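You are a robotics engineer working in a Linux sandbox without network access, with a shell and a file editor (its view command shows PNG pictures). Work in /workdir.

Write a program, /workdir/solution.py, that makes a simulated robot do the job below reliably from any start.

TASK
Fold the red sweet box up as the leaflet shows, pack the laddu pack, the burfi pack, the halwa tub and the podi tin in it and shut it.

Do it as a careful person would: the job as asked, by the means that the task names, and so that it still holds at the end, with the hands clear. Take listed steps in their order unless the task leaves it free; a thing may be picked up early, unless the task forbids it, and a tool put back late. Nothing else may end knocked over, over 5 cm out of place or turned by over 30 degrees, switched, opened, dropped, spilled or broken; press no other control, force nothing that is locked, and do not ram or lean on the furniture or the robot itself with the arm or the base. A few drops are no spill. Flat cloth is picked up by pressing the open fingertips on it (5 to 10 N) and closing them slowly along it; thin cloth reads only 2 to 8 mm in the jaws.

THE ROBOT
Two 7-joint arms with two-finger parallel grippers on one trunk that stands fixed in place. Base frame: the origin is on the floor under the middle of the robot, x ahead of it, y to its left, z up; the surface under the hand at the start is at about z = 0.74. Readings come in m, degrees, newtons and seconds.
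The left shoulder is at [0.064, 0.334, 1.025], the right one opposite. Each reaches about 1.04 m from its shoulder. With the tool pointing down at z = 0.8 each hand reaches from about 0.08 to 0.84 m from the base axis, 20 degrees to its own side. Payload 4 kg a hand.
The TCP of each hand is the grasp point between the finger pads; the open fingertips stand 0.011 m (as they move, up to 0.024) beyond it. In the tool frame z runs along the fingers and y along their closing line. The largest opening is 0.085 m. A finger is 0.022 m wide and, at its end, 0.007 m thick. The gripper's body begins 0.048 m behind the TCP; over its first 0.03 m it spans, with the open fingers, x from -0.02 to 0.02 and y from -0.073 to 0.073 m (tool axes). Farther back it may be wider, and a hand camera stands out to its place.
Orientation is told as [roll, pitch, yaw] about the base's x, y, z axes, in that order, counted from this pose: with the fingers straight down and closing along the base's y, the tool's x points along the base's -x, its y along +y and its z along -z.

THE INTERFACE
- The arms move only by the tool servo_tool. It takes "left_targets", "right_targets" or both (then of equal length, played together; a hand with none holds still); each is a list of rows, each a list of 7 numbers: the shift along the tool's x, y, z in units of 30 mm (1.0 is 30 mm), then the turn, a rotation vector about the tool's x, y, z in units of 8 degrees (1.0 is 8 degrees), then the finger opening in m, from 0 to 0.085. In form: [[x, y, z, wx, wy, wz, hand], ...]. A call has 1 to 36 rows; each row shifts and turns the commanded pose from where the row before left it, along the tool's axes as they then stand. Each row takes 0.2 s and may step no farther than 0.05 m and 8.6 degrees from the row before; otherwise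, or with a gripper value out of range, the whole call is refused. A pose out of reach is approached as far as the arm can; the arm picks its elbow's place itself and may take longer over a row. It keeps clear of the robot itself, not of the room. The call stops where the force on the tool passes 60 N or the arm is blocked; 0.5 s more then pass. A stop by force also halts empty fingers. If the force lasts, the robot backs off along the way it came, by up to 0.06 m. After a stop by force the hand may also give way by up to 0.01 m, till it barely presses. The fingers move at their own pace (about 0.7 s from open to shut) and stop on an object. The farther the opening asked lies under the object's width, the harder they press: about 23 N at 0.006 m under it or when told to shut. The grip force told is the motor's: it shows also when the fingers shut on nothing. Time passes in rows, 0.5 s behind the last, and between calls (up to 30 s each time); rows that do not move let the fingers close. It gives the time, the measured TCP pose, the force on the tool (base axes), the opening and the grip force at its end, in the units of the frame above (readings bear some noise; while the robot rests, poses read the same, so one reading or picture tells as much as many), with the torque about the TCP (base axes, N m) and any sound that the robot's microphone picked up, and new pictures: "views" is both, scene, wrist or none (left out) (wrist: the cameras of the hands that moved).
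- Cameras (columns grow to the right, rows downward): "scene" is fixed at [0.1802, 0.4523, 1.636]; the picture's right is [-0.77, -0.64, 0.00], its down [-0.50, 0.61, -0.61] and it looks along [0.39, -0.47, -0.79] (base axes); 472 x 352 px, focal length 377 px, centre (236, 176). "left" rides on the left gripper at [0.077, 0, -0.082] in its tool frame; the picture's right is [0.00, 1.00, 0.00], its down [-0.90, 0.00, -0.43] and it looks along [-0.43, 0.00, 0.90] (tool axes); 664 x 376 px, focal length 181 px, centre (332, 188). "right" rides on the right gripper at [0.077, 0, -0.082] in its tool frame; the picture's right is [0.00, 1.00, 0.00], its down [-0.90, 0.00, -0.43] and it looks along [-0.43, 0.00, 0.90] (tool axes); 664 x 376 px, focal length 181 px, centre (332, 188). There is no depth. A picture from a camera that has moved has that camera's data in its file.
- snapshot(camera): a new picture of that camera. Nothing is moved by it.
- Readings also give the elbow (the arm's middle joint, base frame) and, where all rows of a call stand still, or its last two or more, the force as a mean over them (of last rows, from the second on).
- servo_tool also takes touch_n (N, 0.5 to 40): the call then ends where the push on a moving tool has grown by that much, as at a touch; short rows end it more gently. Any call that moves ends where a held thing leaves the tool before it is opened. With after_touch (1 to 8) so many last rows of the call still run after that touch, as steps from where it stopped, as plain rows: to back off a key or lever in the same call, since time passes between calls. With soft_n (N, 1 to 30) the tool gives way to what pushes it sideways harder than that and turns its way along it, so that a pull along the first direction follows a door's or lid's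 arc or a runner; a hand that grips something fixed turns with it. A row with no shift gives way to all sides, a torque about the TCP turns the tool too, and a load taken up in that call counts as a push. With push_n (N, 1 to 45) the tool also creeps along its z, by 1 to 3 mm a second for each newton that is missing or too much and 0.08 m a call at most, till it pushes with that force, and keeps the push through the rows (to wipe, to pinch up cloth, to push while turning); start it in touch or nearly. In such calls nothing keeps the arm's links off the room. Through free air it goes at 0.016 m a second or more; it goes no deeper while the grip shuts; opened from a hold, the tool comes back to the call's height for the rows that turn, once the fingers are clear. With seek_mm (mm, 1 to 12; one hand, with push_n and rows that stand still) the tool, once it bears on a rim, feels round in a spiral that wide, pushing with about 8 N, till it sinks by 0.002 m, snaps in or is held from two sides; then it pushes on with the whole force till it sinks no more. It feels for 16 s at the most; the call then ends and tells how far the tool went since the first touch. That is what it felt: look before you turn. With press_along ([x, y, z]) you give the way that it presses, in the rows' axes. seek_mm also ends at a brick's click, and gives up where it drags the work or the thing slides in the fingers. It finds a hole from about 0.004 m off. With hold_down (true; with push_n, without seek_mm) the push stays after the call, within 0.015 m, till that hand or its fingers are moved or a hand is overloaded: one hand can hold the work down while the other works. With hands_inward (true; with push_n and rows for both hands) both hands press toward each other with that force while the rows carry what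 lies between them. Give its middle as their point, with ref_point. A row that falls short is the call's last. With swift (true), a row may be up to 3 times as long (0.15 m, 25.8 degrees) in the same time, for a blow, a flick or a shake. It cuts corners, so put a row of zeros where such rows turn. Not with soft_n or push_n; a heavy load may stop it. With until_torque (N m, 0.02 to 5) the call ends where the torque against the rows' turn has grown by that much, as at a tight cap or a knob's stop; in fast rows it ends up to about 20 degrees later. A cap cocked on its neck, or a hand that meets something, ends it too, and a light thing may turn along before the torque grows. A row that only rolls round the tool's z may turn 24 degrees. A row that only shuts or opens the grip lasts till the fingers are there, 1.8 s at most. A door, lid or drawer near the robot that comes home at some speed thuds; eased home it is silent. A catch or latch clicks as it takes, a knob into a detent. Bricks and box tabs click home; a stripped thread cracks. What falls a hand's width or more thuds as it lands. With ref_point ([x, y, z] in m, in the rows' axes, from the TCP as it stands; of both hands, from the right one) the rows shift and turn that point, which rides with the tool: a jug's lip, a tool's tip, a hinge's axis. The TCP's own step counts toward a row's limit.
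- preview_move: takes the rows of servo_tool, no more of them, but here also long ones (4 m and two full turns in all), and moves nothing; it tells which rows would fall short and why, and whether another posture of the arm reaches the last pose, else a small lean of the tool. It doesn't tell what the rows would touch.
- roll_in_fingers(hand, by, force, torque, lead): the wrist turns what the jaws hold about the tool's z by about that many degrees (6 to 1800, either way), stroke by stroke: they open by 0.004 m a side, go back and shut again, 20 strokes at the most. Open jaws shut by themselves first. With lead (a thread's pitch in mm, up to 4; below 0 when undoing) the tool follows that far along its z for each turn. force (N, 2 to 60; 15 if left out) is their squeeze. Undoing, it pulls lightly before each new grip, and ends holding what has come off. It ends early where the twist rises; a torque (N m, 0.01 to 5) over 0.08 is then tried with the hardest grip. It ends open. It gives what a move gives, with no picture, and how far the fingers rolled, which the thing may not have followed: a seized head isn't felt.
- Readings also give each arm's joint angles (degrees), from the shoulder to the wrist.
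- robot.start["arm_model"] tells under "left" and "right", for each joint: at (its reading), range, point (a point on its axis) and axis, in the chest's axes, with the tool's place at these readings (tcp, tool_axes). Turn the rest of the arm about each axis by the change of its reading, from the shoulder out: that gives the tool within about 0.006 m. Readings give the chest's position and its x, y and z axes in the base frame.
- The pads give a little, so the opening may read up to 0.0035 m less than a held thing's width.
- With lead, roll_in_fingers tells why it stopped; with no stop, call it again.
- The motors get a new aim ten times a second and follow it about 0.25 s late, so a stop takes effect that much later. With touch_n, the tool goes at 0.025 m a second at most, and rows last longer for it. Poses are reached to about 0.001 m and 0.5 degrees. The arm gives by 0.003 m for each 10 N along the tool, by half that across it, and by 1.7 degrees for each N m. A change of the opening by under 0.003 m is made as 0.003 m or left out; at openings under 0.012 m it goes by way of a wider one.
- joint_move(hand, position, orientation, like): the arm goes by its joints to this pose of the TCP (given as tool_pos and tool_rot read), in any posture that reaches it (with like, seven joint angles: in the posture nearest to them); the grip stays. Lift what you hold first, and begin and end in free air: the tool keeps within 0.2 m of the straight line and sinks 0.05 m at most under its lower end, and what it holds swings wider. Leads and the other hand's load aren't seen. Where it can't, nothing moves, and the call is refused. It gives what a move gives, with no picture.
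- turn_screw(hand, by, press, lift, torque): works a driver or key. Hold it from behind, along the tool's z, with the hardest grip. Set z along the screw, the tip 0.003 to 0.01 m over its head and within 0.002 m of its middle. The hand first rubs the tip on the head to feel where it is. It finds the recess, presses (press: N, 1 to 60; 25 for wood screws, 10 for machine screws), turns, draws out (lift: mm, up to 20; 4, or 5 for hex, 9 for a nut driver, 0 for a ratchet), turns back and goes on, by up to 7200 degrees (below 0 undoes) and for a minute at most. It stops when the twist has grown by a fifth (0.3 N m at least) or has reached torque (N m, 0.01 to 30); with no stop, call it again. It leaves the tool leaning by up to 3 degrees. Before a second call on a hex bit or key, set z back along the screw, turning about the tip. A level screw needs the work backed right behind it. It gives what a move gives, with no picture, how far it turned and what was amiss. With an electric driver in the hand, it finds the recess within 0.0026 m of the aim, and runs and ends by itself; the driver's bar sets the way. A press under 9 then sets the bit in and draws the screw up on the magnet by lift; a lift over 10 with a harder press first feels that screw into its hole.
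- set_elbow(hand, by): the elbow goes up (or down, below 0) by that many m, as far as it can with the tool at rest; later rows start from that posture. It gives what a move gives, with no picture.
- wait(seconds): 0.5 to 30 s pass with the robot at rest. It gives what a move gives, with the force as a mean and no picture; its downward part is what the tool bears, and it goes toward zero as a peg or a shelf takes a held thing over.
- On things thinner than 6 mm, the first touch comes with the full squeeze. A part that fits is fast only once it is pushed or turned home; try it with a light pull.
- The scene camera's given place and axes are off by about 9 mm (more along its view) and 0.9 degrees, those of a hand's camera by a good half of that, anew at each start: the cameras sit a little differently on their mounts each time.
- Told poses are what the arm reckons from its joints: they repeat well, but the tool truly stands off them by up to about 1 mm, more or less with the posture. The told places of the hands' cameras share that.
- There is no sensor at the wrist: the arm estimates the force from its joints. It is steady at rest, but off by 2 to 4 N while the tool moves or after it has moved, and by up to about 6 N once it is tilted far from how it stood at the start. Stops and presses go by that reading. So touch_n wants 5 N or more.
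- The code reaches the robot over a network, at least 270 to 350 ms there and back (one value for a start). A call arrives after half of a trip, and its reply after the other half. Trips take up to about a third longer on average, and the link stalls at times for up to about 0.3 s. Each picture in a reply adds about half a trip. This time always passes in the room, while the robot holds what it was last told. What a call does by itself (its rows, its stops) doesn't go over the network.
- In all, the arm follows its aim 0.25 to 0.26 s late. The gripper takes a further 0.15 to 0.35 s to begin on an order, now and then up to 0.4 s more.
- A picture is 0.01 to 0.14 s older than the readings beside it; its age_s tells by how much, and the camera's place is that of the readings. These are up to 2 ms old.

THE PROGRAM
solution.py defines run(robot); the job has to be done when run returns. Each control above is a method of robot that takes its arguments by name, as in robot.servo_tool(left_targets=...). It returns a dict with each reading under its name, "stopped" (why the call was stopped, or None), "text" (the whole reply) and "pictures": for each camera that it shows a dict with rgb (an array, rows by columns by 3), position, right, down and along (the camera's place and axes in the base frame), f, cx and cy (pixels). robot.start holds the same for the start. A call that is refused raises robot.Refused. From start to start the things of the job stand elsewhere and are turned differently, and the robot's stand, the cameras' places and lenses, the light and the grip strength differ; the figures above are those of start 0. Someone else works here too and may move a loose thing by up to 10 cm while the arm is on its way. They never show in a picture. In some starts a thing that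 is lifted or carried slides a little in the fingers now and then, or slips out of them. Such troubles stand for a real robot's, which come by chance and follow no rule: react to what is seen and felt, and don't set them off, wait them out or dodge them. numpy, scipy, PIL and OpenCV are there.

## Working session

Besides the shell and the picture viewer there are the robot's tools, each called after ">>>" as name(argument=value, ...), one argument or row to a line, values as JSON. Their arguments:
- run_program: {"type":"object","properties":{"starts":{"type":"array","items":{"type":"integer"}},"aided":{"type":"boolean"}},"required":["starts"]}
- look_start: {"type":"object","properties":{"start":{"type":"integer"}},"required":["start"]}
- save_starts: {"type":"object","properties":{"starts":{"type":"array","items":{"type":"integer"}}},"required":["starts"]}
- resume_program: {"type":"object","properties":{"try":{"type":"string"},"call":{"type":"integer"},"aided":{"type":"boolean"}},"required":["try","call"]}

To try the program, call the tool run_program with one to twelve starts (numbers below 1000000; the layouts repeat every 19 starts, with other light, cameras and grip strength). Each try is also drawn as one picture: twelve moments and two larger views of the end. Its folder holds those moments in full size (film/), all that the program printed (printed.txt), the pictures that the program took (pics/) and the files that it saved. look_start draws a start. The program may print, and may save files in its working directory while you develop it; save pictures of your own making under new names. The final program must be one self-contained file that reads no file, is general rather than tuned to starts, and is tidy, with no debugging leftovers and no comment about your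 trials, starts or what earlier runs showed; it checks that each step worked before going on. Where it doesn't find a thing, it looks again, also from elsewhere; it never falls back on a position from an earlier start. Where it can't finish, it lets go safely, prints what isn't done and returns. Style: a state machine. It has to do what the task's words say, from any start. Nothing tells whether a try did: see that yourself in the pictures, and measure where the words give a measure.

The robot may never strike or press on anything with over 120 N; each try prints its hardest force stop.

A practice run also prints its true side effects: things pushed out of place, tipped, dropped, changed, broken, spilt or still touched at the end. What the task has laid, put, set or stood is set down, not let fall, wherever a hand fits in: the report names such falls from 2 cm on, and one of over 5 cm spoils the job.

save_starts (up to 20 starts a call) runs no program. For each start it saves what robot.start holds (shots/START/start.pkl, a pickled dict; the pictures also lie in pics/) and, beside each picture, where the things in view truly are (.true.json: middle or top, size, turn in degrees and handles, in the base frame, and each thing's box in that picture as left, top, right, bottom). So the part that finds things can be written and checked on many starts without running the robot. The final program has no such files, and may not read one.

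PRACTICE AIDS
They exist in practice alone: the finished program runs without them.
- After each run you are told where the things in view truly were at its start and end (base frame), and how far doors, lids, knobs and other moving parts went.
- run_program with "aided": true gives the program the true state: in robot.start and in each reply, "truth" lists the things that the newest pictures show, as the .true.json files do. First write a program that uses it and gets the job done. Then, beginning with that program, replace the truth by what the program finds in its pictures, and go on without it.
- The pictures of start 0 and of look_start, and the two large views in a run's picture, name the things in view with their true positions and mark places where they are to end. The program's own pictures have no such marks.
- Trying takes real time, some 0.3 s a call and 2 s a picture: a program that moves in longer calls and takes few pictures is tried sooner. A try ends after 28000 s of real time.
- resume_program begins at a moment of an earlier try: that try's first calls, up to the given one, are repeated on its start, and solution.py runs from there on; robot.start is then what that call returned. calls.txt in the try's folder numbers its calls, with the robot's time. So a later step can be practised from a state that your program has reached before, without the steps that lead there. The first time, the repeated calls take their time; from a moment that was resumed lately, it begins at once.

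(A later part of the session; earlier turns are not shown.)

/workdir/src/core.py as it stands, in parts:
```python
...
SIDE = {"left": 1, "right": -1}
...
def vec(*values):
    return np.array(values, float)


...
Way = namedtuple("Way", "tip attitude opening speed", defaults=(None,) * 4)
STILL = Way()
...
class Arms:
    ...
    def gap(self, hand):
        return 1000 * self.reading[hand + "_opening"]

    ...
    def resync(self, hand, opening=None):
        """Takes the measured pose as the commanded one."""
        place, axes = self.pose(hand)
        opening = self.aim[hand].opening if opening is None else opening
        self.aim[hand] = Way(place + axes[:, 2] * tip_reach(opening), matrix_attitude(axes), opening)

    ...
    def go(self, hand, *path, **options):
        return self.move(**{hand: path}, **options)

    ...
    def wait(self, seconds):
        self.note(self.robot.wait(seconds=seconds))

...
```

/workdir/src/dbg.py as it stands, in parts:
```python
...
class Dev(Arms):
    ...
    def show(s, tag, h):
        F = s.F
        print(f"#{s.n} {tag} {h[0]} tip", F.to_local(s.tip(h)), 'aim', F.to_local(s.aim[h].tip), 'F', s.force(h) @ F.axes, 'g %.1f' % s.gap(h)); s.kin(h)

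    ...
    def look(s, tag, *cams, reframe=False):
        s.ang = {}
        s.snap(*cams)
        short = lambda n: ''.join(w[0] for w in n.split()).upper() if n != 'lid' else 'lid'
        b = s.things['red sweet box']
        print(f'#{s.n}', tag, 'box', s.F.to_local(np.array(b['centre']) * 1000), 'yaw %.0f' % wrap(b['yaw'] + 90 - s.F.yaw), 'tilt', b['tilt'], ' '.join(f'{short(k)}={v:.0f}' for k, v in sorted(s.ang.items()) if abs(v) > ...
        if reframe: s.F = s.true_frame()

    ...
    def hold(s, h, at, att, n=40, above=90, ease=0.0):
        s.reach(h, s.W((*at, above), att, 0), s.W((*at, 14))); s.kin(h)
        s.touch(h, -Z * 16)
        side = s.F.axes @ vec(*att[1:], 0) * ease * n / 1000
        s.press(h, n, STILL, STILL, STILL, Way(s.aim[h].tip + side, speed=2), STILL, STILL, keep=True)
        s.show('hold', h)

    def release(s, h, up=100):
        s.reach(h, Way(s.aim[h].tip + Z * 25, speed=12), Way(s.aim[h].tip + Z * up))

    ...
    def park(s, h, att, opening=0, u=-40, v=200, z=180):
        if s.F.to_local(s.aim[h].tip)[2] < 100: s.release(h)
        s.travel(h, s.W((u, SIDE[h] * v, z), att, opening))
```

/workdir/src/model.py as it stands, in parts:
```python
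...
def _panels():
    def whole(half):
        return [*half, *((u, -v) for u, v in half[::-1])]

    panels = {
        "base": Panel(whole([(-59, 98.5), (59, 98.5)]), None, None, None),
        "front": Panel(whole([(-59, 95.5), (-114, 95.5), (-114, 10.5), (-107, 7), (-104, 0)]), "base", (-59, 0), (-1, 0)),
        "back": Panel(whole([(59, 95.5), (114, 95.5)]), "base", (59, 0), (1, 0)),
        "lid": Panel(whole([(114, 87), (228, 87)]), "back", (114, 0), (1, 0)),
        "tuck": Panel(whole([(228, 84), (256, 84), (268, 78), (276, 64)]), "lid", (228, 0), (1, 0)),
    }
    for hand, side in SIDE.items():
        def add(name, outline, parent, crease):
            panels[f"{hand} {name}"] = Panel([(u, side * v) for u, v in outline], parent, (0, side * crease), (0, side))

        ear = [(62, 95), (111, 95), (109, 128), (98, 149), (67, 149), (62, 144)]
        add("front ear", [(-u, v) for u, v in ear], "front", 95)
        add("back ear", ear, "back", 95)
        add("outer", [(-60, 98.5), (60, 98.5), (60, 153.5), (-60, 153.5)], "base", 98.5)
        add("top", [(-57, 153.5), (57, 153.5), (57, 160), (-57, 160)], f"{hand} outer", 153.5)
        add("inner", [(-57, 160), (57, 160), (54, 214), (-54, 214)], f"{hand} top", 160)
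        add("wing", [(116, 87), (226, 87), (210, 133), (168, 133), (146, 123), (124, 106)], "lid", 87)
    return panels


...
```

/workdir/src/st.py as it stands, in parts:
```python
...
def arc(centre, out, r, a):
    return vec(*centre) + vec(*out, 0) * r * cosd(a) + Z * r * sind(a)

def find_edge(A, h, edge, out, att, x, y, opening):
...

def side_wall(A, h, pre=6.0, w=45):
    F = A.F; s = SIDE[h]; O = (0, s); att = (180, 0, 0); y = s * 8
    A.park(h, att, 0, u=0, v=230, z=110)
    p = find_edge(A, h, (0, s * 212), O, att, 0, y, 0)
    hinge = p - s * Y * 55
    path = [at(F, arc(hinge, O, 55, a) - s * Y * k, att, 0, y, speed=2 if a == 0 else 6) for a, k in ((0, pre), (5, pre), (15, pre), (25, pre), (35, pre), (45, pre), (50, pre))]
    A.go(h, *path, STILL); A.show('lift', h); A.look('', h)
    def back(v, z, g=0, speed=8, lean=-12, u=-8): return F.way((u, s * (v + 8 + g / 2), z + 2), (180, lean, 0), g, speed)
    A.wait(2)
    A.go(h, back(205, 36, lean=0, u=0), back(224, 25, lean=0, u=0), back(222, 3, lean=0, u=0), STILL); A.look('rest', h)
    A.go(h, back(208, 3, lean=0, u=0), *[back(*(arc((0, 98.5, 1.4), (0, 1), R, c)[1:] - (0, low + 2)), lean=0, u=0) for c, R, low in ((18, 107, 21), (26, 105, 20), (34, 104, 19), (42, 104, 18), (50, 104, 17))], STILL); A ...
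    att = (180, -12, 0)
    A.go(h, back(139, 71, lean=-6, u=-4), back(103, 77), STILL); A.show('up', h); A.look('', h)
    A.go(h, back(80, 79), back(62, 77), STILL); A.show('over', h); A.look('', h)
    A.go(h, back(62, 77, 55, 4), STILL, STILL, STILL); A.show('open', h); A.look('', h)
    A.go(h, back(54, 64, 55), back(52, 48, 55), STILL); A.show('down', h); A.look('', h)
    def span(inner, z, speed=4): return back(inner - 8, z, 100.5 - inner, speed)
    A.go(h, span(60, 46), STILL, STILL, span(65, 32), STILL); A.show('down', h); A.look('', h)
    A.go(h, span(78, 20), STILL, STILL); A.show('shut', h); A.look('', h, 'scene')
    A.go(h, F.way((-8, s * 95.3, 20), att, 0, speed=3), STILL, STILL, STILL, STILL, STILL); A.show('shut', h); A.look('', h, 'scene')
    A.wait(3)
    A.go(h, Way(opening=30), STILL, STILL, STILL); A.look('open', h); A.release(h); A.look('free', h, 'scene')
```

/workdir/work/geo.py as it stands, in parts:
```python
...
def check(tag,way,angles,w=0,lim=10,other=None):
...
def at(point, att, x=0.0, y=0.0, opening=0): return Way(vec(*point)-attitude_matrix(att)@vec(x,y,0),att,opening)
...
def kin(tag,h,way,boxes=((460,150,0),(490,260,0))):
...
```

View /workdir/work/leaf.png

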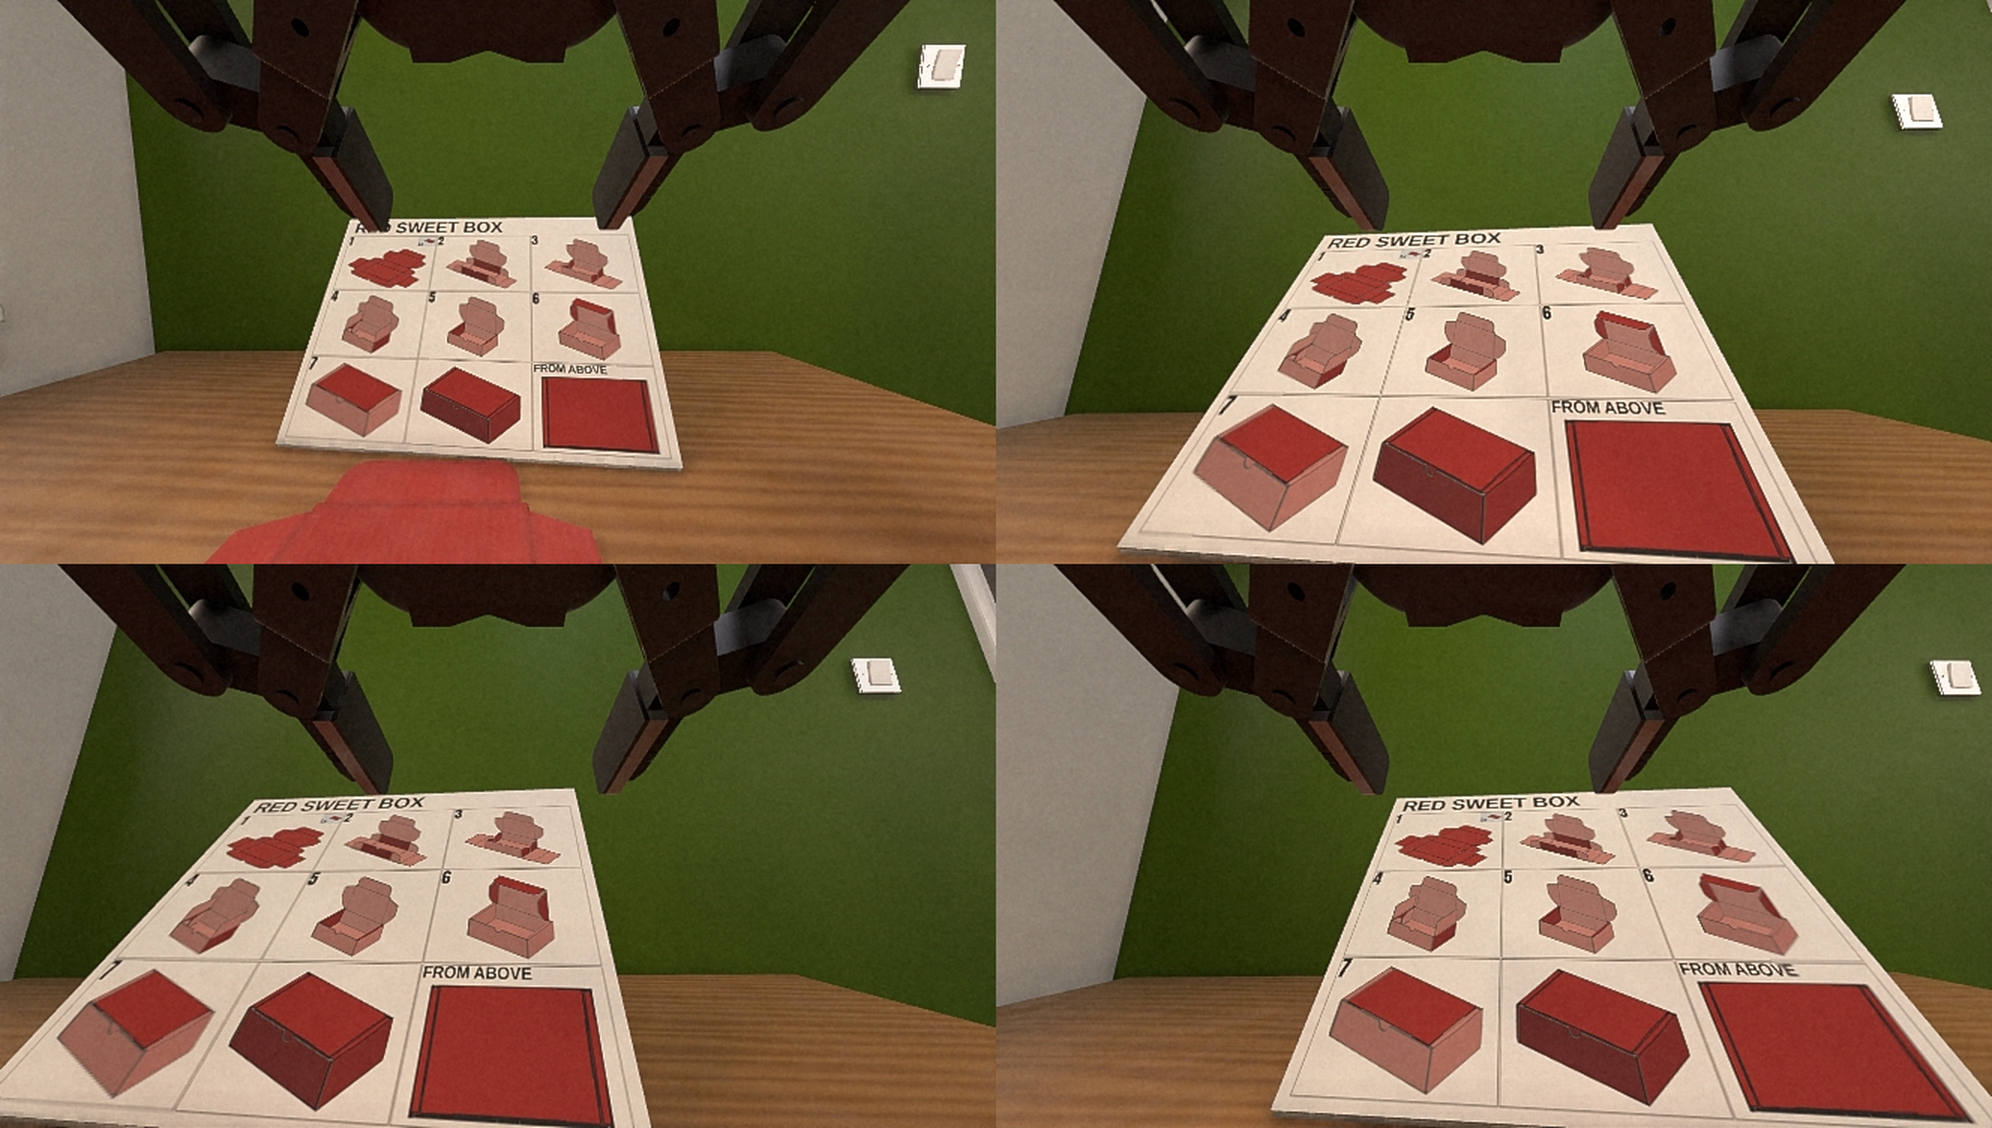

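```bash
cd /workdir; cat runs/027_start2/printed.txt; ls runs/027_start2 runs/027_start2/pics runs/027_start2/film; tail -40 runs/027_start2/calls.txt | cut -c1-150; cat work/vis.py work/sheet.py work/geo.py
```

```text
#6 edge l tip [  0.  218.7   1.3] aim [  0.  218.7   1.3] F [ 0.4  2.4 -0.4] g 0.0
   spot [  0.  210.7   1.3]
#7 lift l tip [  0.  196.4  44.1] aim [  0.  193.   43.4] F [-0.3  8.5  4.2] g 0.0
#8  box [0. 0. 1.] yaw 0 tilt 0 BW=74 FW=76 LBE=81 LFE=84 LIW=39 LWT=15 RBE=75 RFE=81
#11 rest box [0. 0. 1.] yaw 0 tilt 0 BW=74 FW=76 LBE=81 LFE=84 LIW=18 LWT=1 lid=-10 RBE=75 RFE=81
#12 up l tip [  0.3 173.5  63.6] aim [  0.  173.3  64.1] F [-1.1  1.4 -0.2] g 0.0
#13  box [0. 0. 1.] yaw 0 tilt 0 BW=74 FW=76 LBE=81 LFE=84 LIW=43 LOW=26 LWT=14 RBE=75 RFE=81
#14 up l tip [ -7.9 110.9  78.9] aim [ -8. 111.  79.] F [1.8 2.7 3.8] g 0.0
#15  box [ 1. -0.  1.] yaw 0 tilt 0 BW=74 FW=76 LBE=81 LFE=84 LIW=64 LOW=58 LWT=16 RBE=75 RFE=81
#16 over l tip [-7.8 69.9 79. ] aim [-8. 70. 79.] F [-0.1  3.2  2.6] g 0.0
#17  box [ 1. -0.  1.] yaw 0 tilt 0 BW=74 FW=76 LBE=94 LFE=94 LIW=53 LOW=91 LWT=13 lid=-10 RBE=75 RFE=81
#18 open l tip [-8.  96.9 79.6] aim [-8.  97.5 79. ] F [-1.2  0.5  3.7] g 55.4
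#19  box [ 1. -0.  1.] yaw 0 tilt 0 BW=74 FW=76 LBE=89 LFE=89 LIW=58 LOW=88 LWT=13 RBE=75 RFE=81
#20 down l tip [-8.4 87.1 49.9] aim [-8.  87.5 50. ] F [-0.2  1.   4. ] g 55.4
#21  box [ 1. -0.  1.] yaw 0 tilt 0 BW=74 FW=76 LBE=94 LFE=95 LIW=96 LOW=92 LWT=16 RBE=75 RFE=81
#22 down l tip [-7.9 81.6 36.8] aim [-8.  82.7 34. ] F [-0.8  1.8 11.7] g 36.0
#23  box [ 1. -0.  1.] yaw 0 tilt 0 BW=74 FW=76 LBE=91 LFE=91 LIW=114 LOW=90 LWT=17 RBE=75 RFE=81
#24 shut l tip [-7.2 83.2 32.9] aim [-8.  89.3 22. ] F [-4.3 -5.  25.4] g 33.8
#26  box [ 1. -0.  1.] yaw 0 tilt 0 BW=75 FW=76 LBE=89 LFE=89 LIW=114 LOW=89 LWT=25 RBE=75 RFE=81
#27 shut l tip [-7.5 85.  28.2] aim [-8.  95.3 20. ] F [ -3.1 -11.7  19.2] g 29.9
#29  box [1. 1. 1.] yaw 0 tilt 0 BW=77 FW=78 LBE=89 LFE=89 LIW=113 LOW=89 LWT=35 RBE=75 RFE=81
#32 open box [1. 1. 1.] yaw 0 tilt 0 BW=80 FW=80 LBE=89 LFE=89 LIW=113 LOW=90 LWT=46 RBE=75 RFE=81
#35 free box [1. 1. 1.] yaw 0 tilt 0 BW=80 FW=80 LFE=84 LIW=68 LWT=24 RBE=75 RFE=81
#40 end box [-0. -1.  1.] yaw 0 tilt 0 LBE=81 LFE=84 LIW=68 LOW=51 LWT=24 lid=-10 RBE=75 RFE=81
runs/027_start2:
calls.txt
film
film.png
pics
printed.txt
solution.py

runs/027_start2/film:
00_334s.png
01_352s.png
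02_352s.png
03_371s.png
04_377s.png
05_377s.png
06_381s.png
07_381s.png
08_391s.png
09_396s.png
10_396s.png
11_396s.png

runs/027_start2/pics:
190_left.json
190_left.png
198_left.json
198_left.png
202_left.json
202_left.png
204_left.json
204_left.png
206_left.json
206_left.png
208_left.json
208_left.png
210_left.json
210_left.png
212_left.json
212_left.png
215_left.json
215_left.png
217_left.json
217_left.png
218_scene.json
218_scene.png
220_left.json
220_left.png
221_scene.json
221_scene.png
224_left.json
224_left.png
226_left.json
226_left.png
227_scene.json
227_scene.png
230_left.json
230_left.png
231_right.json
231_right.png
232_scene.json
232_scene.png
152 338.2 s joint_move
153 339.4 s servo_tool
154 341.0 s servo_tool
155 342.5 s servo_tool
156 343.5 s servo_tool
157 345.2 s servo_tool
158 349.1 s servo_tool
159 349.4 s snapshot
160 352.4 s wait
161 355.2 s servo_tool
162 355.5 s snapshot
163 359.0 s servo_tool
164 359.3 s snapshot
165 362.3 s servo_tool
166 362.6 s snapshot
167 365.0 s servo_tool
168 365.3 s snapshot
169 368.3 s servo_tool
170 368.6 s snapshot
171 370.8 s servo_tool
172 371.1 s snapshot
173 373.9 s servo_tool
174 374.2 s snapshot
175 376.4 s servo_tool
176 376.8 s snapshot
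177 377.2 s snapshot
178 380.5 s servo_tool
179 380.8 s snapshot
180 381.4 s snapshot
181 385.4 s wait
182 387.8 s servo_tool
183 388.1 s snapshot
184 390.2 s servo_tool
185 390.6 s snapshot
186 391.1 s snapshot
187 393.2 s servo_tool
188 394.4 s servo_tool
189 394.8 s snapshot
190 395.2 s snapshot
191 395.7 s snapshot
import numpy as np, cv2, json
from PIL import Image
def load(path):
    d=json.load(open(path.replace('.png','.json')))
    d={k:(np.array(v) if isinstance(v,list) else v) for k,v in d.items()}
    d['rgb']=np.array(Image.open(path).convert('RGB')); return d
def proj(c,P):
    q=np.asarray(P,float)-c['position']; z=q@c['along']
    return np.stack([c['cx']+c['f']*(q@c['right'])/z, c['cy']+c['f']*(q@c['down'])/z],-1)
def rect(c,x0,x1,y0,y1,z,res):
    xs=np.arange(x1,x0,-res); ys=np.arange(y1,y0,-res)
    P=np.stack([*np.meshgrid(xs,ys,indexing='ij'),np.full((len(xs),len(ys)),z)],-1)
    uv=(proj(c,P)-0.5).astype(np.float32)
    return cv2.remap(c['rgb'],uv[...,0],uv[...,1],cv2.INTER_CUBIC)
import sys
from PIL import Image
def sheet(paths,out,cols=2,scale=1.0,crop=None):
    ims=[Image.open(p).convert('RGB') for p in paths]
    if crop: ims=[i.crop(crop) for i in ims]
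    ims=[i.resize((int(i.width*scale),int(i.height*scale)),Image.LANCZOS) for i in ims]
    w=max(i.width for i in ims);h=max(i.height for i in ims)
    S=Image.new('RGB',(w*cols,h*((len(ims)+cols-1)//cols)))
    for k,i in enumerate(ims): S.paste(i,(k%cols*w,k//cols*h))
    S.save(out)
if __name__=='__main__':
    sheet(sys.argv[3:],'/workdir/work/s.png',int(sys.argv[1]),float(sys.argv[2]))
import sys, json; sys.path.insert(0,'/workdir/work')
exec(open('/workdir/src/core.py').read()+open('/workdir/src/model.py').read())
np.set_printoptions(precision=1, suppress=True, linewidth=200)
def boxpts(x,y,h,step=3):
    g=[np.linspace(a,b,max(2,int(abs(b-a)/step)+1)) for a,b in (x,y,h)]
    P=np.stack(np.meshgrid(*g,indexing='ij'),-1); m=np.ones(P.shape[:3],bool); m[1:-1,1:-1,1:-1]=False
    return P[m]
def rod(a,b,r,xh):
    return np.vstack([boxpts((-xh,xh),(p[0]-r,p[0]+r),(p[1]-r,p[1]+r),5) for p in np.linspace(a,b,9)])
def gripper(w):
    d=24-tip_reach(w); parts={}
    for s,n in ((1,'+'),(-1,'-')):
        m=np.array([1,s,1])
        parts['pad'+n]=boxpts((-11,11),(w/2,w/2+8),(0,36),2)*m
        parts['knuckle'+n]=np.vstack([boxpts((-14,14),(w/2+1,w/2+33),(38,52)),rod((w/2+26,45),(56+w/9,85+w/9),5,14),rod((w/2+8,46),(13,102-d),4,20)])*m
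    parts['palm']=boxpts((-15,15),(-30,30),(71-d,95-d),4)
    a=np.linspace(0,6.28,40)
    parts['body']=np.array([(r*np.cos(t),r*np.sin(t),h) for h,r in [(h,min(40,20+(h-78+d))) for h in np.arange(80-d,330,6)] for t in a])
    parts['cam']=np.vstack([boxpts((62,107),(-21,21),(103-d,137-d),4),boxpts((40,62),(-15,15),(125-d,148-d),4)])
    parts['sbox']=boxpts((-56,-35),(-20,20),(100-d,142-d),4)
    parts['vision']=boxpts((30,88),(-46,46),(170-d,205-d),5)
    return {k:v*[1,1,-1] for k,v in parts.items()}
def posed(tip,att,w):
    R=attitude_matrix(att); return {k:v@R.T+tip for k,v in gripper(w).items()}
def dist(P,name,pl):
    R,t=pl[name]; q=(P-t)@R; o=np.array(PANELS[name].outline,float)
    a,b=o,np.roll(o,-1,0); e=b-a
    s=np.clip(((q[:,None,:2]-a)*e).sum(-1)/np.maximum((e*e).sum(-1),1e-9),0,1)
    de=np.linalg.norm(q[:,None,:2]-a-s[...,None]*e,axis=-1).min(1)
    c=((a[:,1]>q[:,None,1])!=(b[:,1]>q[:,None,1]))&(q[:,None,0]<a[:,0]+(q[:,None,1]-a[:,1])*e[:,0]/np.where(e[:,1]==0,1e-9,e[:,1]))
    de[c.sum(1)%2==1]=0
    return np.hypot(de,np.maximum(abs(q[:,2]-1.4)-1.4,0)).min()
def short(n): return ''.join(w[0] for w in n.split()).upper() if ' ' in n else n
def check(tag,way,angles,w=0,lim=10,other=None):
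    w=w if way.opening is None else way.opening
    G=posed(np.array(way.tip,float),way.attitude,w); pl=placements(angles); out=[]
    for k,P in G.items():
        for n in PANELS:
            d=dist(P,n,pl)
            if d<lim: out.append(f'{k}/{short(n)} {d:.0f}')
        if P[:,2].min()<3: out.append(f'{k}/table {P[:,2].min():.0f}')
    if other is not None:
        from scipy.spatial import cKDTree
        O=posed(np.array(other.tip,float),other.attitude,other.opening or 0)
        T=cKDTree(np.vstack(list(O.values()))); out.append('| hands %.0f'%T.query(np.vstack(list(G.values())))[0].min())
    print(tag,np.array(way.tip,float),tuple(way.attitude),' '.join(out))
def draw(items,path='/workdir/work/s.png',S=1.3):
    rows=[]
    for ways,angles in items:
        pl=placements(angles); row=[]
        for i,j,sx,o in ((0,2,1,(200,280)),(1,2,-1,(220,280)),(1,0,-1,(220,180))):
            im=np.full((int(300*S),int(440*S),3),255,np.uint8)
            px=lambda P:np.int32(np.stack([(o[0]+sx*P[:,i])*S,(o[1]-P[:,j])*S],-1))
            for way,col in zip(ways,((0,0,200),(0,140,0))):
                for P in posed(np.array(way.tip,float),way.attitude,way.opening or 0).values():
                    for p in px(P): cv2.circle(im,tuple(map(int,p)),0,col)
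            for n,p in PANELS.items():
                R,t=pl[n]; cv2.polylines(im,[px(np.array([(*q,1.4) for q in p.outline])@R.T+t)],True,(220,0,0),1)
            row.append(im)
        rows.append(np.hstack(row))
    from PIL import Image; Image.fromarray(np.vstack(rows)).save(path)
def at(point, att, x=0.0, y=0.0, opening=0): return Way(vec(*point)-attitude_matrix(att)@vec(x,y,0),att,opening)
def arc(centre,out,r,a): return vec(*centre)+vec(*out,0)*r*cosd(a)+Z*r*sind(a)
import pickle
_st=pickle.load(open('/workdir/shots/2/start.pkl','rb')); CH={h:Chain(_st,h) for h in HANDS}
def kin(tag,h,way,boxes=((460,150,0),(490,260,0))):
    out=[]
    for x,y,yaw in boxes:
        F=Frame(x,y,740,yaw); w=F.way(way.tip,way.attitude,way.opening or 0)
        R=attitude_matrix(w.attitude); p=w.tip-R[:,2]*tip_reach(w.opening); q=CH[h].posture(p,w.attitude)
        err=np.linalg.norm(CH[h].forward(q)[0]-p)
        ey=SIDE[h]*332+421*sind(q[1])*sind(-SIDE[h]*q[0])
        bad=err>1 or q[3]>140 or q[3]<12 or not 12<q[5]<112 or abs(q[6])>168
        out.append(f"j4 {q[3]:.0f} j5 {q[4]:.0f} j6 {q[5]:.0f} j7 {q[6]:.0f} ey {ey:.0f}"+(' BAD' if bad else ''))
    print('   kin',tag,h,' | '.join(out))
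```

View /workdir/start0/pics/000_scene.png

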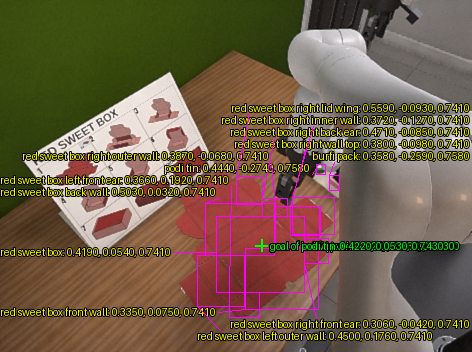

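```bash
cd /workdir; python3 work/sheet.py 2 1.4 runs/027_start2/pics/{212,215,220,226}_left.png
```

```text
(no output)
```

View /workdir/work/s.png

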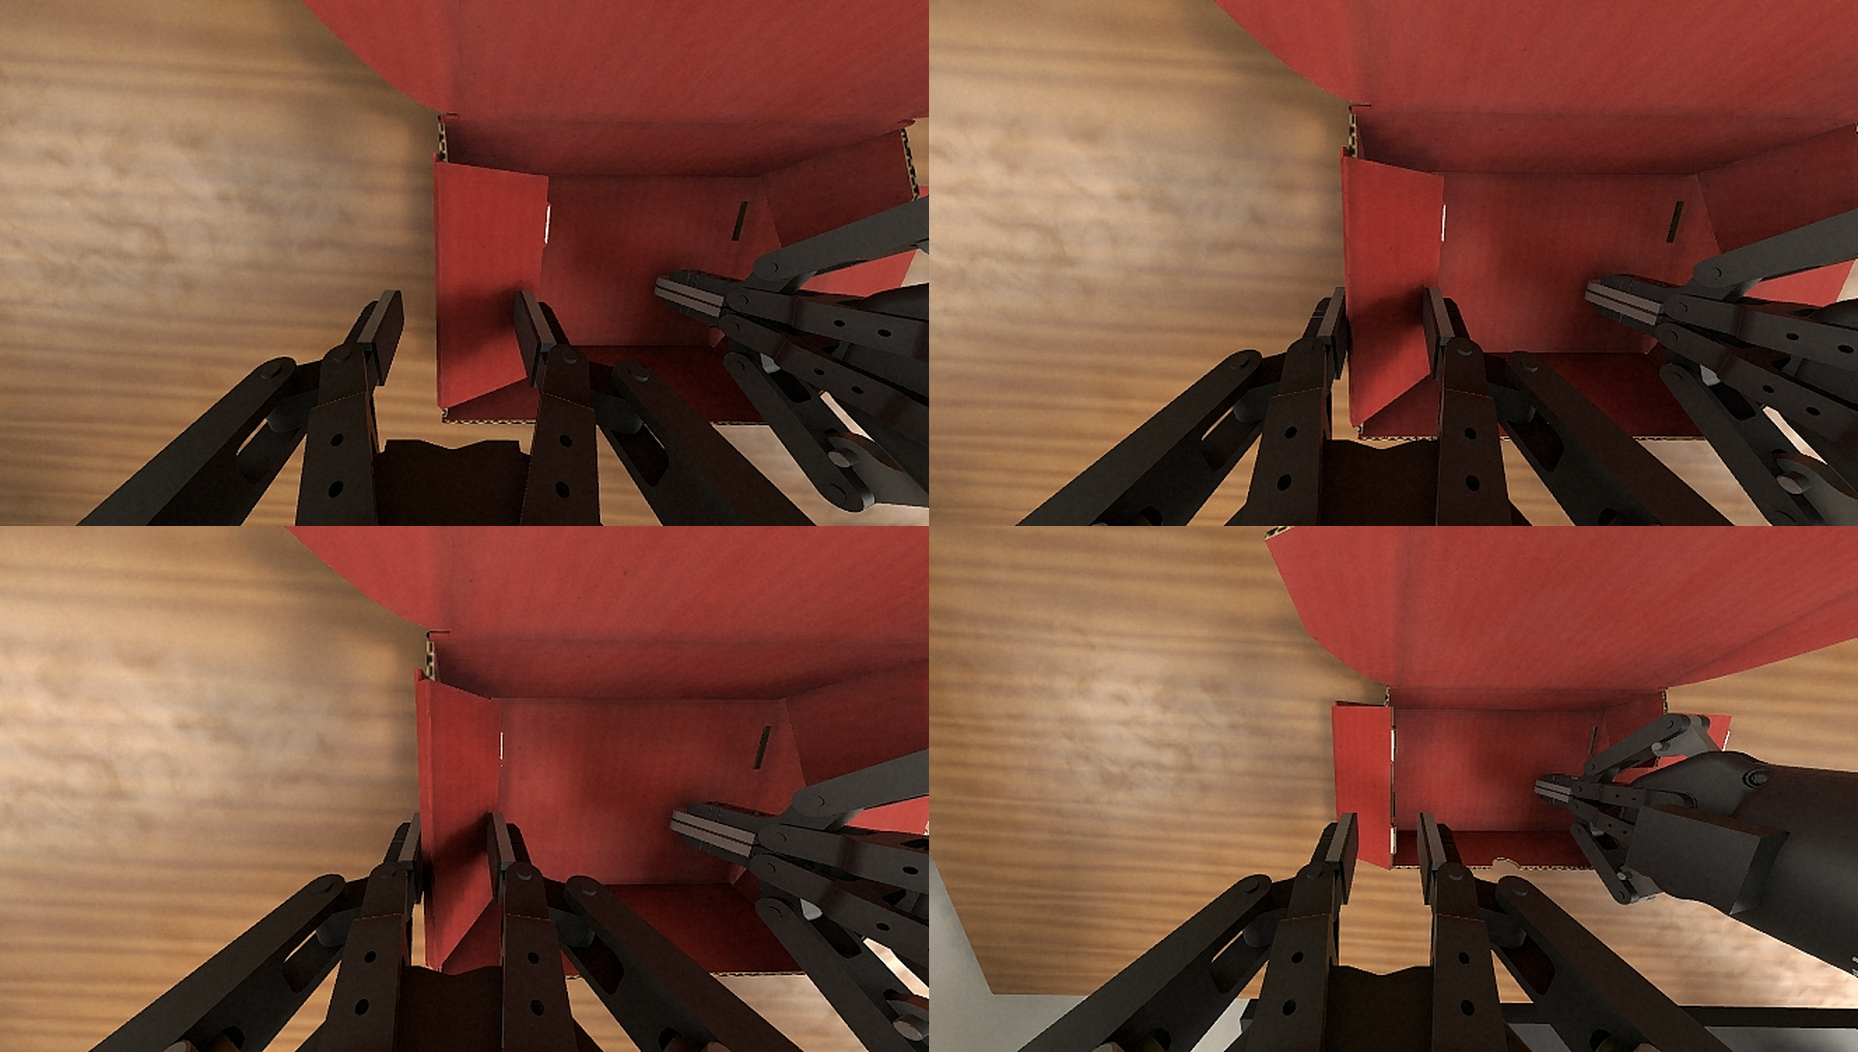

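```bash
cd /workdir/src
cat > t12.py <<'E'

def run(robot):
    A = Dev(robot); h = 'left'
    A.resync(h, 0.0)
    for i in range(5):
        A.wait(4); A.show('wait', h); print('   ff', A.reading['left_finger_force']); A.look('', h)
    A.go(h, Way(A.aim[h].tip - Z * 8, speed=3), STILL, STILL); A.show('deeper', h); A.look('', h)
    for i in range(2):
        A.wait(4); A.show('wait', h); print('   ff', A.reading['left_finger_force']); A.look('', h)
    A.go(h, Way(opening=30), STILL, STILL, STILL); A.look('open', h); A.release(h); A.look('free', h, 'scene')
E
cat core.py model.py dbg.py st.py t12.py > ../solution.py
```

```text
(no output)
```

>>> resume_program(
  try="027_start2",
  call=181,
  aided=true,
)

```text
start 2: the program ran to its end; ended at 432 s after 22 calls; force stops 0; side effects: sweet box is still touched; picture: runs/028_start2/film.png
truly, at the start (base frame, m): red sweet box middle [0.377, 0.075, 0.741], turned -94.0 degrees; laddu pack middle [0.416, -0.222, 0.758], turned -52.0 degrees; red sweet box inside top [0.381, 0.075, 0.743], turned -94.0 degrees; burfi pack middle [0.397, -0.344, 0.758], turned -52.0 degrees; halwa tub middle [0.47, -0.29, 0.758], turned -52.0 degrees; podi tin middle [0.343, -0.275, 0.758], turned -52.0 degrees; red sweet box right outer wall middle [0.369, -0.051, 0.741], turned to -0.0 degrees (shut 90.0, open 0.0); red sweet box right wall top middle [0.367, -0.081, 0.741], turned to 0.0 degrees (shut 90.0, open 0.0); red sweet box right back ear middle [0.454, -0.051, 0.741], turned to 0.0 degrees (shut 90.0, open 0.0); red sweet box right front ear middle [0.284, -0.04, 0.741], turned to -0.0 degrees (shut 90.0, open 0.0); red sweet box back wall middle [0.463, 0.07, 0.741], turned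 to -0.0 degrees (shut 90.0, open 0.0); red sweet box right inner wall middle [0.365, -0.112, 0.741], turned to 0.0 degrees (shut 90.0, open 0.0); red sweet box front wall middle [0.291, 0.081, 0.741], turned to 0.0 degrees (shut 90.0, open 0.0); draining board middle [0.406, -0.283, 0.744], turned -52.0 degrees; red sweet box right lid wing middle [0.543, -0.043, 0.741], turned to 0.0 degrees (shut 90.0, open 0.0); red sweet box lid middle [0.548, 0.064, 0.741], turned to -0.0 degrees (shut 90.0, open 0.0)
truly, at the end (base frame, m): red sweet box middle [0.476, 0.19, 0.741], turned -89.0 degrees; laddu pack middle [0.416, -0.222, 0.758], turned -52.0 degrees; red sweet box inside top [0.48, 0.19, 0.743], turned -89.0 degrees; burfi pack middle [0.397, -0.344, 0.758], turned -52.0 degrees; halwa tub middle [0.47, -0.29, 0.758], turned -52.0 degrees; podi tin middle [0.343, -0.275, 0.758], turned -52.0 degrees; red sweet box right front ear middle [0.44, 0.09, 0.772], turned to 81.2 degrees (shut 90.0, open 0.0); red sweet box right back ear middle [0.517, 0.089, 0.772], turned to 75.1 degrees (shut 90.0, open 0.0); red sweet box right outer wall middle [0.479, 0.064, 0.742], turned to 0.0 degrees (shut 90.0, open 0.0); red sweet box front wall middle [0.413, 0.189, 0.768], turned to 80.7 degrees (shut 90.0, open 0.0); red sweet box left inner wall middle [0.474, 0.298, 0.802], turned to 71.4 degrees (shut 90.0, open 0.0); red sweet box back wall middle [0.54, 0.191, 0.769], turned to 79.8 degrees (shut 90.0, open 0.0); red sweet box left wall top middle [0.473, 0.323, 0.788], turned to 34.8 degrees (shut 90.0, open 0.0); red sweet box right wall top middle [0.479, 0.033, 0.742], turned to 0.0 degrees (shut 90.0, open 0.0); red sweet box left lid wing middle [0.563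, 0.299, 0.851], turned to 0.0 degrees (shut 90.0, open 0.0); red sweet box left front ear middle [0.436, 0.287, 0.772], turned to 83.7 degrees (shut 90.0, open 0.0)
truly, parts that move: red sweet box right outer wall turns from 90 (shut) to 0 (open) degrees: -0 at the start, -0 to -0 on the way, 0 at the end; red sweet box right wall top turns from 90 (shut) to 0 (open) degrees: 0 at the start, 0 to 0 on the way, 0 at the end; red sweet box right back ear turns from 90 (shut) to 0 (open) degrees: 0 at the start, 0 to 75.1 on the way, 75.1 at the end; red sweet box right front ear turns from 90 (shut) to 0 (open) degrees: -0 at the start, -0 to 81.2 on the way, 81.2 at the end; red sweet box back wall turns from 90 (shut) to 0 (open) degrees: -0 at the start, -0 to 82.4 on the way, 79.8 at the end; red sweet box right inner wall turns from 90 (shut) to 0 (open) degrees: 0 at the start, 0 to 0 on the way, -0 at the end; red sweet box front wall turns from 90 (shut) to 0 (open) degrees: 0 at the start, 0 to 82.4 on the way, 80.7 at the end; red sweet box right lid wing turns from 90 (shut) to 0 (open) degrees: 0 at the start, 0 to 0 on the way, 0 at the end
#1 wait l tip [-8.4 94.  19.1] aim [-8.1 88.  22.9] F [1.2 2.7 3.8] g 9.4
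   ff 16.7
#2  box [0. 0. 1.] yaw 0 tilt 0 BW=82 FW=82 LBE=90 LFE=90 LIW=121 LOW=90 LWT=58 RBE=75 RFE=81
#3 wait l tip [-8.4 94.1 19. ] aim [-8.1 88.  22.9] F [1.5 2.7 3.8] g 9.4
   ff 16.6
#4  box [0. 0. 1.] yaw 0 tilt 0 BW=82 FW=82 LBE=90 LFE=90 LIW=120 LOW=90 LWT=59 RBE=75 RFE=81
#5 wait l tip [-8.4 94.1 19. ] aim [-8.1 88.  22.9] F [1.4 2.9 3.7] g 9.4
   ff 16.0
#6  box [0. 0. 1.] yaw 0 tilt 0 BW=82 FW=82 LBE=90 LFE=90 LIW=120 LOW=90 LWT=59 RBE=75 RFE=81
#7 wait l tip [-8.4 94.1 19. ] aim [-8.1 88.  22.9] F [1.4 3.1 3.7] g 9.4
   ff 16.6
#8  box [0. 0. 1.] yaw 0 tilt 0 BW=82 FW=82 LBE=90 LFE=90 LIW=120 LOW=90 LWT=60 RBE=75 RFE=81
#9 wait l tip [-8.4 94.1 19. ] aim [-8.1 88.  22.9] F [1.3 3.1 3.8] g 9.4
   ff 16.1
#10  box [0. 0. 1.] yaw 0 tilt 0 BW=82 FW=82 LBE=90 LFE=90 LIW=120 LOW=90 LWT=60 RBE=75 RFE=81
#11 deeper l tip [-8.3 94.  18.9] aim [-8.1 88.  14.9] F [-2.9  4.  20. ] g 9.4
#12  box [0. 0. 1.] yaw 0 tilt 0 BW=82 FW=82 LBE=90 LFE=90 LIW=119 LOW=90 LWT=60 RBE=75 RFE=81
#13 wait l tip [-8.2 94.  18.8] aim [-8.1 88.  14.9] F [-3.   3.7 20. ] g 9.4
   ff 16.5
#14  box [0. 0. 1.] yaw 0 tilt 0 BW=82 FW=82 LBE=90 LFE=90 LIW=118 LOW=90 LWT=61 RBE=75 RFE=81
#15 wait l tip [-8.2 94.  18.7] aim [-8.1 88.  14.9] F [-2.7  3.4 19.5] g 9.4
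   ff 15.9
#16  box [0. 0. 1.] yaw 0 tilt 0 BW=82 FW=82 LBE=90 LFE=90 LIW=118 LOW=90 LWT=61 RBE=75 RFE=81
#18 open box [0. 0. 1.] yaw 0 tilt 0 BW=82 FW=82 LBE=89 LFE=89 LIW=112 LOW=89 LWT=53 RBE=75 RFE=81
#22 free box [0. 0. 1.] yaw 0 tilt 0 BW=80 FW=81 LBE=81 LFE=84 LIW=71 LOW=51 LWT=35 lid=-10 RBE=75 RFE=81
```

```bash
cd /workdir
sed -i 's/(54, 214), (-54, 214)/(54, 211), (-54, 211)/' src/model.py
cat > work/g3.py <<'E'
exec(open('/workdir/work/geo.py').read())
ang={'front':82,'back':82,'lid':-10,'left front ear':90,'left back ear':90,'right front ear':81,'right back ear':75,'left outer':90,'left top':60,'left inner':120}
L=Way(vec(-8,94,19),(180,-12,0),9.4)
for u in (28,35):
  for att in ((360,0,-45),(360,0,-55),(360,-8,-55),(360,0,-65),(270,0,-55),(180,-15,-55)):
    w=at((u,92,61),att,0,0)
    check('R',w,ang,other=L); kin('', 'right', w, boxes=((475,188,0),))
E
python3 work/g3.py; tail -24 runs/028_start2/calls.txt | head -14
```

```text
R [28. 92. 61.] (360, 0, -45) pad+/LBE 6 pad+/LO 7 pad+/LT 1 pad+/LI 1 pad-/LBE 5 pad-/LO 7 pad-/LT 1 pad-/LI 1 sbox/lid 1 | hands 1
   kin  right j4 77 j5 -70 j6 35 j7 -164 ey -105
R [28. 92. 61.] (360, 0, -55) pad+/LBE 6 pad+/LO 7 pad+/LT 1 pad+/LI 1 pad-/LBE 4 pad-/LO 7 pad-/LT 1 pad-/LI 1 sbox/lid 0 | hands 4
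   kin  right j4 82 j5 -93 j6 41 j7 -139 ey -113
R [28. 92. 61.] (360, -8, -55) pad+/LBE 6 pad+/LO 6 pad+/LT 0 pad+/LI 0 pad-/LBE 5 pad-/LO 6 pad-/LT 0 pad-/LI 0 sbox/lid 9 | hands 2
   kin  right j4 90 j5 -110 j6 36 j7 -120 ey -105
R [28. 92. 61.] (360, 0, -65) pad+/LBE 6 pad+/LO 7 pad+/LT 1 pad+/LI 1 pad-/LBE 4 pad-/LO 7 pad-/LT 1 pad-/LI 0 sbox/lid 0 | hands 13
   kin  right j4 85 j5 -107 j6 51 j7 -123 ey -117
R [28. 92. 61.] (270, 0, -55) pad+/LBE 5 pad+/LO 7 pad+/LT 1 pad+/LI 1 knuckle+/lid 0 pad-/LBE 5 pad-/LO 7 pad-/LT 1 pad-/LI 1 | hands 1
   kin  right j4 82 j5 -93 j6 41 j7 131 ey -113
R [28. 92. 61.] (180, -15, -55) pad+/LBE 5 pad+/LO 4 pad+/LT 0 pad+/LI 0 pad-/LBE 7 pad-/LO 4 pad-/LT 0 pad-/LI 0 cam/lid 0 cam/tuck 0 vision/lid 10 | hands 1
   kin  right j4 95 j5 -129 j6 35 j7 79 ey -95
R [35. 92. 61.] (360, 0, -45) pad+/LBE 6 pad+/LO 7 pad+/LT 1 pad+/LI 1 pad-/LBE 5 pad-/LO 7 pad-/LT 1 pad-/LI 1 sbox/lid 0 sbox/tuck 10 | hands 0
   kin  right j4 75 j5 -69 j6 36 j7 -165 ey -106
R [35. 92. 61.] (360, 0, -55) pad+/LBE 6 pad+/LO 7 pad+/LT 1 pad+/LI 1 pad-/LBE 5 pad-/LO 7 pad-/LT 1 pad-/LI 1 body/lid 8 sbox/lid 0 | hands 4
   kin  right j4 81 j5 -92 j6 41 j7 -140 ey -114
R [35. 92. 61.] (360, -8, -55) pad+/LBE 5 pad+/LO 6 pad+/LT 0 pad+/LI 0 pad-/LBE 4 pad-/LO 6 pad-/LT 0 pad-/LI 0 sbox/lid 2 | hands 4
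   kin  right j4 88 j5 -109 j6 36 j7 -122 ey -107
R [35. 92. 61.] (360, 0, -65) pad+/LBE 6 pad+/LO 7 pad+/LT 1 pad+/LI 1 pad-/LBE 4 pad-/LO 7 pad-/LT 1 pad-/LI 0 body/lid 3 sbox/lid 0 | hands 17
   kin  right j4 84 j5 -106 j6 51 j7 -124 ey -119
R [35. 92. 61.] (270, 0, -55) pad+/LBE 5 pad+/LO 7 pad+/LT 1 pad+/LI 1 knuckle+/lid 0 pad-/LBE 5 pad-/LO 7 pad-/LT 1 pad-/LI 1 body/lid 8 | hands 0
   kin  right j4 81 j5 -92 j6 41 j7 130 ey -114
R [35. 92. 61.] (180, -15, -55) pad+/LBE 4 pad+/LO 4 pad+/LT 0 pad+/LI 0 pad-/LBE 5 pad-/LO 4 pad-/LT 0 pad-/LI 0 cam/lid 0 cam/tuck 0 vision/lid 3 vision/RW 5 | hands 1
   kin  right j4 94 j5 -127 j6 35 j7 77 ey -97
180 381.4 s snapshot
181 385.4 s wait
182 390.1 s wait
183 390.5 s snapshot
184 395.5 s wait
185 395.8 s snapshot
186 400.8 s wait
187 401.1 s snapshot
188 406.1 s wait
189 406.4 s snapshot
190 411.4 s wait
191 411.7 s snapshot
192 413.7 s servo_tool
193 414.0 s snapshot
```

```bash
cd /workdir; cat > work/g3.py <<'E'
exec(open('/workdir/work/geo.py').read())
ang={'front':82,'back':82,'lid':-10,'left front ear':84,'left back ear':81,'right front ear':90,'right back ear':90,'right outer':90,'right top':80,'right inner':100}
L=Way(vec(-8,45,3),(270,0,15),0)
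for lean in (30,35,40):
    w=at((26,-95.3,4),(180,-lean,0),-11,0,9.4)
    check('R',w,ang,other=L); kin('', 'right', w, boxes=((475,188,0),(460,260,0),(490,150,0)))
    w=at((26,95.3,4),(180,-lean,0),-11,0,9.4)
    kin('', 'left', w, boxes=((475,188,0),(510,110,0),(480,50,0)))
E
python3 work/g3.py
cd src; python3 - <<'E'
s=open('st.py').read()
s=s[:s.index('def side_wall')]+'''def side_roll(A, h, pre=6.0):
    F = A.F; s = SIDE[h]; O = (0, s); att = (180, 0, 0); y = s * 8
    A.park(h, att, 0, u=0, v=230, z=110)
    p = find_edge(A, h, (0, s * 212), O, att, 0, y, 0)
    hinge = p - s * Y * 55
    path = [at(F, arc(hinge, O, 55, a) - s * Y * k, att, 0, y, speed=2 if a == 0 else 6) for a, k in ((0, pre), (5, pre), (15, pre), (25, pre), (35, pre), (45, pre), (50, pre))]
    A.go(h, *path, STILL); A.show('lift', h); A.look('', h)
    def back(v, z, g=0, speed=8, lean=-12, u=0): return at(F, (u, s * (v + 8 + g / 2), z), (180, lean, 0), -11, 0, g, speed)
    A.wait(2)
    A.go(h, back(205, 36, lean=0, u=-11), back(224, 25, lean=0, u=-11), back(222, 3, lean=0, u=-11), STILL); A.look('rest', h)
    A.go(h, back(208, 3, lean=0, u=-11), *[back(*(arc((0, 98.5, 1.4), (0, 1), R, c)[1:] - (0, low)), lean=0, u=-11) for c, R, low in ((18, 107, 21), (26, 105, 20), (34, 104, 19), (42, 104, 18), (50, 104, 17))], STILL); A.show('up', h); A.look('', h)
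    A.go(h, back(139, 73, lean=-6, u=-8), back(103, 77), back(80, 79), back(62, 77), STILL); A.show('over', h); A.look('', h)
    A.go(h, back(62, 77, 55, 4), STILL, STILL, STILL); A.show('open', h); A.look('', h)
    A.go(h, back(54, 64, 55, lean=-18, u=8), back(52, 48, 55, lean=-30, u=20), STILL); A.show('down', h); A.look('', h)

def side_pinch(A, h, lean=-37, u=26):
    F = A.F; s = SIDE[h]
    def span(inner, z, g=None, speed=4): return at(F, (u, s * (inner + 100.5) / 2, z), (180, lean, 0), -11, 0, 100.5 - inner if g is None else g, speed)
    A.go(h, span(60, 46), STILL, STILL, span(65, 32), STILL); A.show('down', h); A.look('', h)
    A.go(h, span(78, 20), STILL, STILL); A.show('shut', h); A.look('', h, 'scene')
    A.go(h, span(90, 16, 0), STILL, STILL, STILL, STILL, STILL); A.show('shut', h); A.look('', h)
    for i in range(8):
        if A.gap(h) < 11: break
        A.wait(3); A.show('wait', h); A.look('', h)
    A.resync(h, 12.0)
    A.go(h, span(90, 12, 13), STILL, STILL); A.show('loose', h); A.look('', h)
    for z in (8, 4, 0, -4):
        A.go(h, span(90, z, 13), STILL, STILL); A.show(f'press {z}', h); A.look('', h)
    A.go(h, span(90, -4, 0), STILL, STILL, STILL); A.show(f'press shut', h); A.look('', h, 'scene')
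    A.wait(4); A.show(f'press wait', h); A.look('', h)
    A.go(h, span(90, 16, 0), Way(opening=30), STILL, STILL, STILL); A.look('open', h); A.release(h); A.look('free', h, 'scene')
'''
open('st.py','w').write(s)
E
cat > t12.py <<'E'

def run(robot):
    A = Dev(robot)
    A.release('right', 120); A.park('right', (180, 0, 0), 0, u=0, v=230, z=110)
    A.park('left', (270, 0, 15), u=-20, v=150, z=120)
    A.hold('left', (-8, 45), (270, 0, 15), 30, ease=6)
    A.look('held', 'left', 'right', reframe=True)
    side_roll(A, 'right'); side_pinch(A, 'right')
E
cat core.py model.py dbg.py st.py t12.py > ../solution.py
```

```text
R [ 35.5 -95.3   9.5] (180, -30, 0) pad+/base 2 pad+/RBE 4 pad+/RO 0 pad+/RT 9 pad+/RI 7 knuckle+/RFE 8 knuckle+/RBE 5 knuckle+/RO 1 knuckle+/RT 2 knuckle+/RI 8 pad-/base 1 pad-/RBE 3 pad-/RO 7 pad-/RI 0 knuckle-/RFE 7 knuckle-/RBE 4 knuckle-/RO 8 knuckle-/RT 2 knuckle-/RI 1 palm/RO 7 palm/RT 5 palm/RI 6 body/RT 9 | hands 53
   kin  right j4 94 j5 56 j6 30 j7 -104 ey -63 | j4 81 j5 46 j6 38 j7 -97 ey -29 | j4 98 j5 62 j6 27 j7 -107 ey -83
   kin  left j4 137 j5 169 j6 26 j7 -178 ey 290 BAD | j4 127 j5 145 j6 19 j7 -165 ey 233 | j4 127 j5 129 j6 20 j7 -160 ey 185
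R [ 35.  -95.3  10.3] (180, -35, 0) pad+/base 2 pad+/RBE 4 pad+/RO 0 pad+/RT 9 pad+/RI 7 knuckle+/RFE 6 knuckle+/RBE 5 knuckle+/RO 1 knuckle+/RT 2 knuckle+/RI 8 pad-/base 1 pad-/RBE 3 pad-/RO 7 pad-/RI 0 knuckle-/RFE 6 knuckle-/RBE 4 knuckle-/RO 8 knuckle-/RT 2 knuckle-/RI 1 palm/RFE 9 palm/RO 4 palm/RT 1 palm/RI 3 body/RFE 9 body/RO 7 body/RT 5 body/RI 6 sbox/front 5 sbox/RFE 8 sbox/RO 8 sbox/RT 8 sbox/RI 9 | hands 54
   kin  right j4 97 j5 69 j6 32 j7 -119 ey -53 | j4 84 j5 57 j6 38 j7 -109 ey -21 | j4 102 j5 77 j6 29 j7 -124 ey -72
   kin  left j4 141 j5 171 j6 38 j7 179 ey 283 BAD | j4 131 j5 153 j6 29 j7 -175 ey 222 BAD | j4 131 j5 138 j6 29 j7 -172 ey 170 BAD
R [ 34.4 -95.3  11.1] (180, -40, 0) pad+/base 2 pad+/RBE 4 pad+/RO 0 pad+/RT 9 pad+/RI 7 knuckle+/RFE 5 knuckle+/RBE 5 knuckle+/RO 1 knuckle+/RT 2 knuckle+/RI 8 pad-/base 1 pad-/RBE 3 pad-/RO 7 pad-/RI 0 knuckle-/RFE 4 knuckle-/RBE 4 knuckle-/RO 8 knuckle-/RT 2 knuckle-/RI 1 palm/RFE 4 palm/RO 0 palm/RT 0 palm/RI 0 body/front 8 body/RFE 3 body/RO 2 body/RT 0 body/RI 1 sbox/front 1 sbox/RFE 4 sbox/RO 5 sbox/RT 5 sbox/RI 6 | hands 56
   kin  right j4 99 j5 81 j6 35 j7 -132 ey -41 | j4 86 j5 66 j6 40 j7 -120 ey -11 | j4 104 j5 89 j6 33 j7 -139 ey -59
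   kin  left j4 146 j5 171 j6 52 j7 177 ey 273 BAD | j4 135 j5 155 j6 40 j7 180 ey 207 BAD | j4 134 j5 142 j6 39 j7 -179 ey 150 BAD
```

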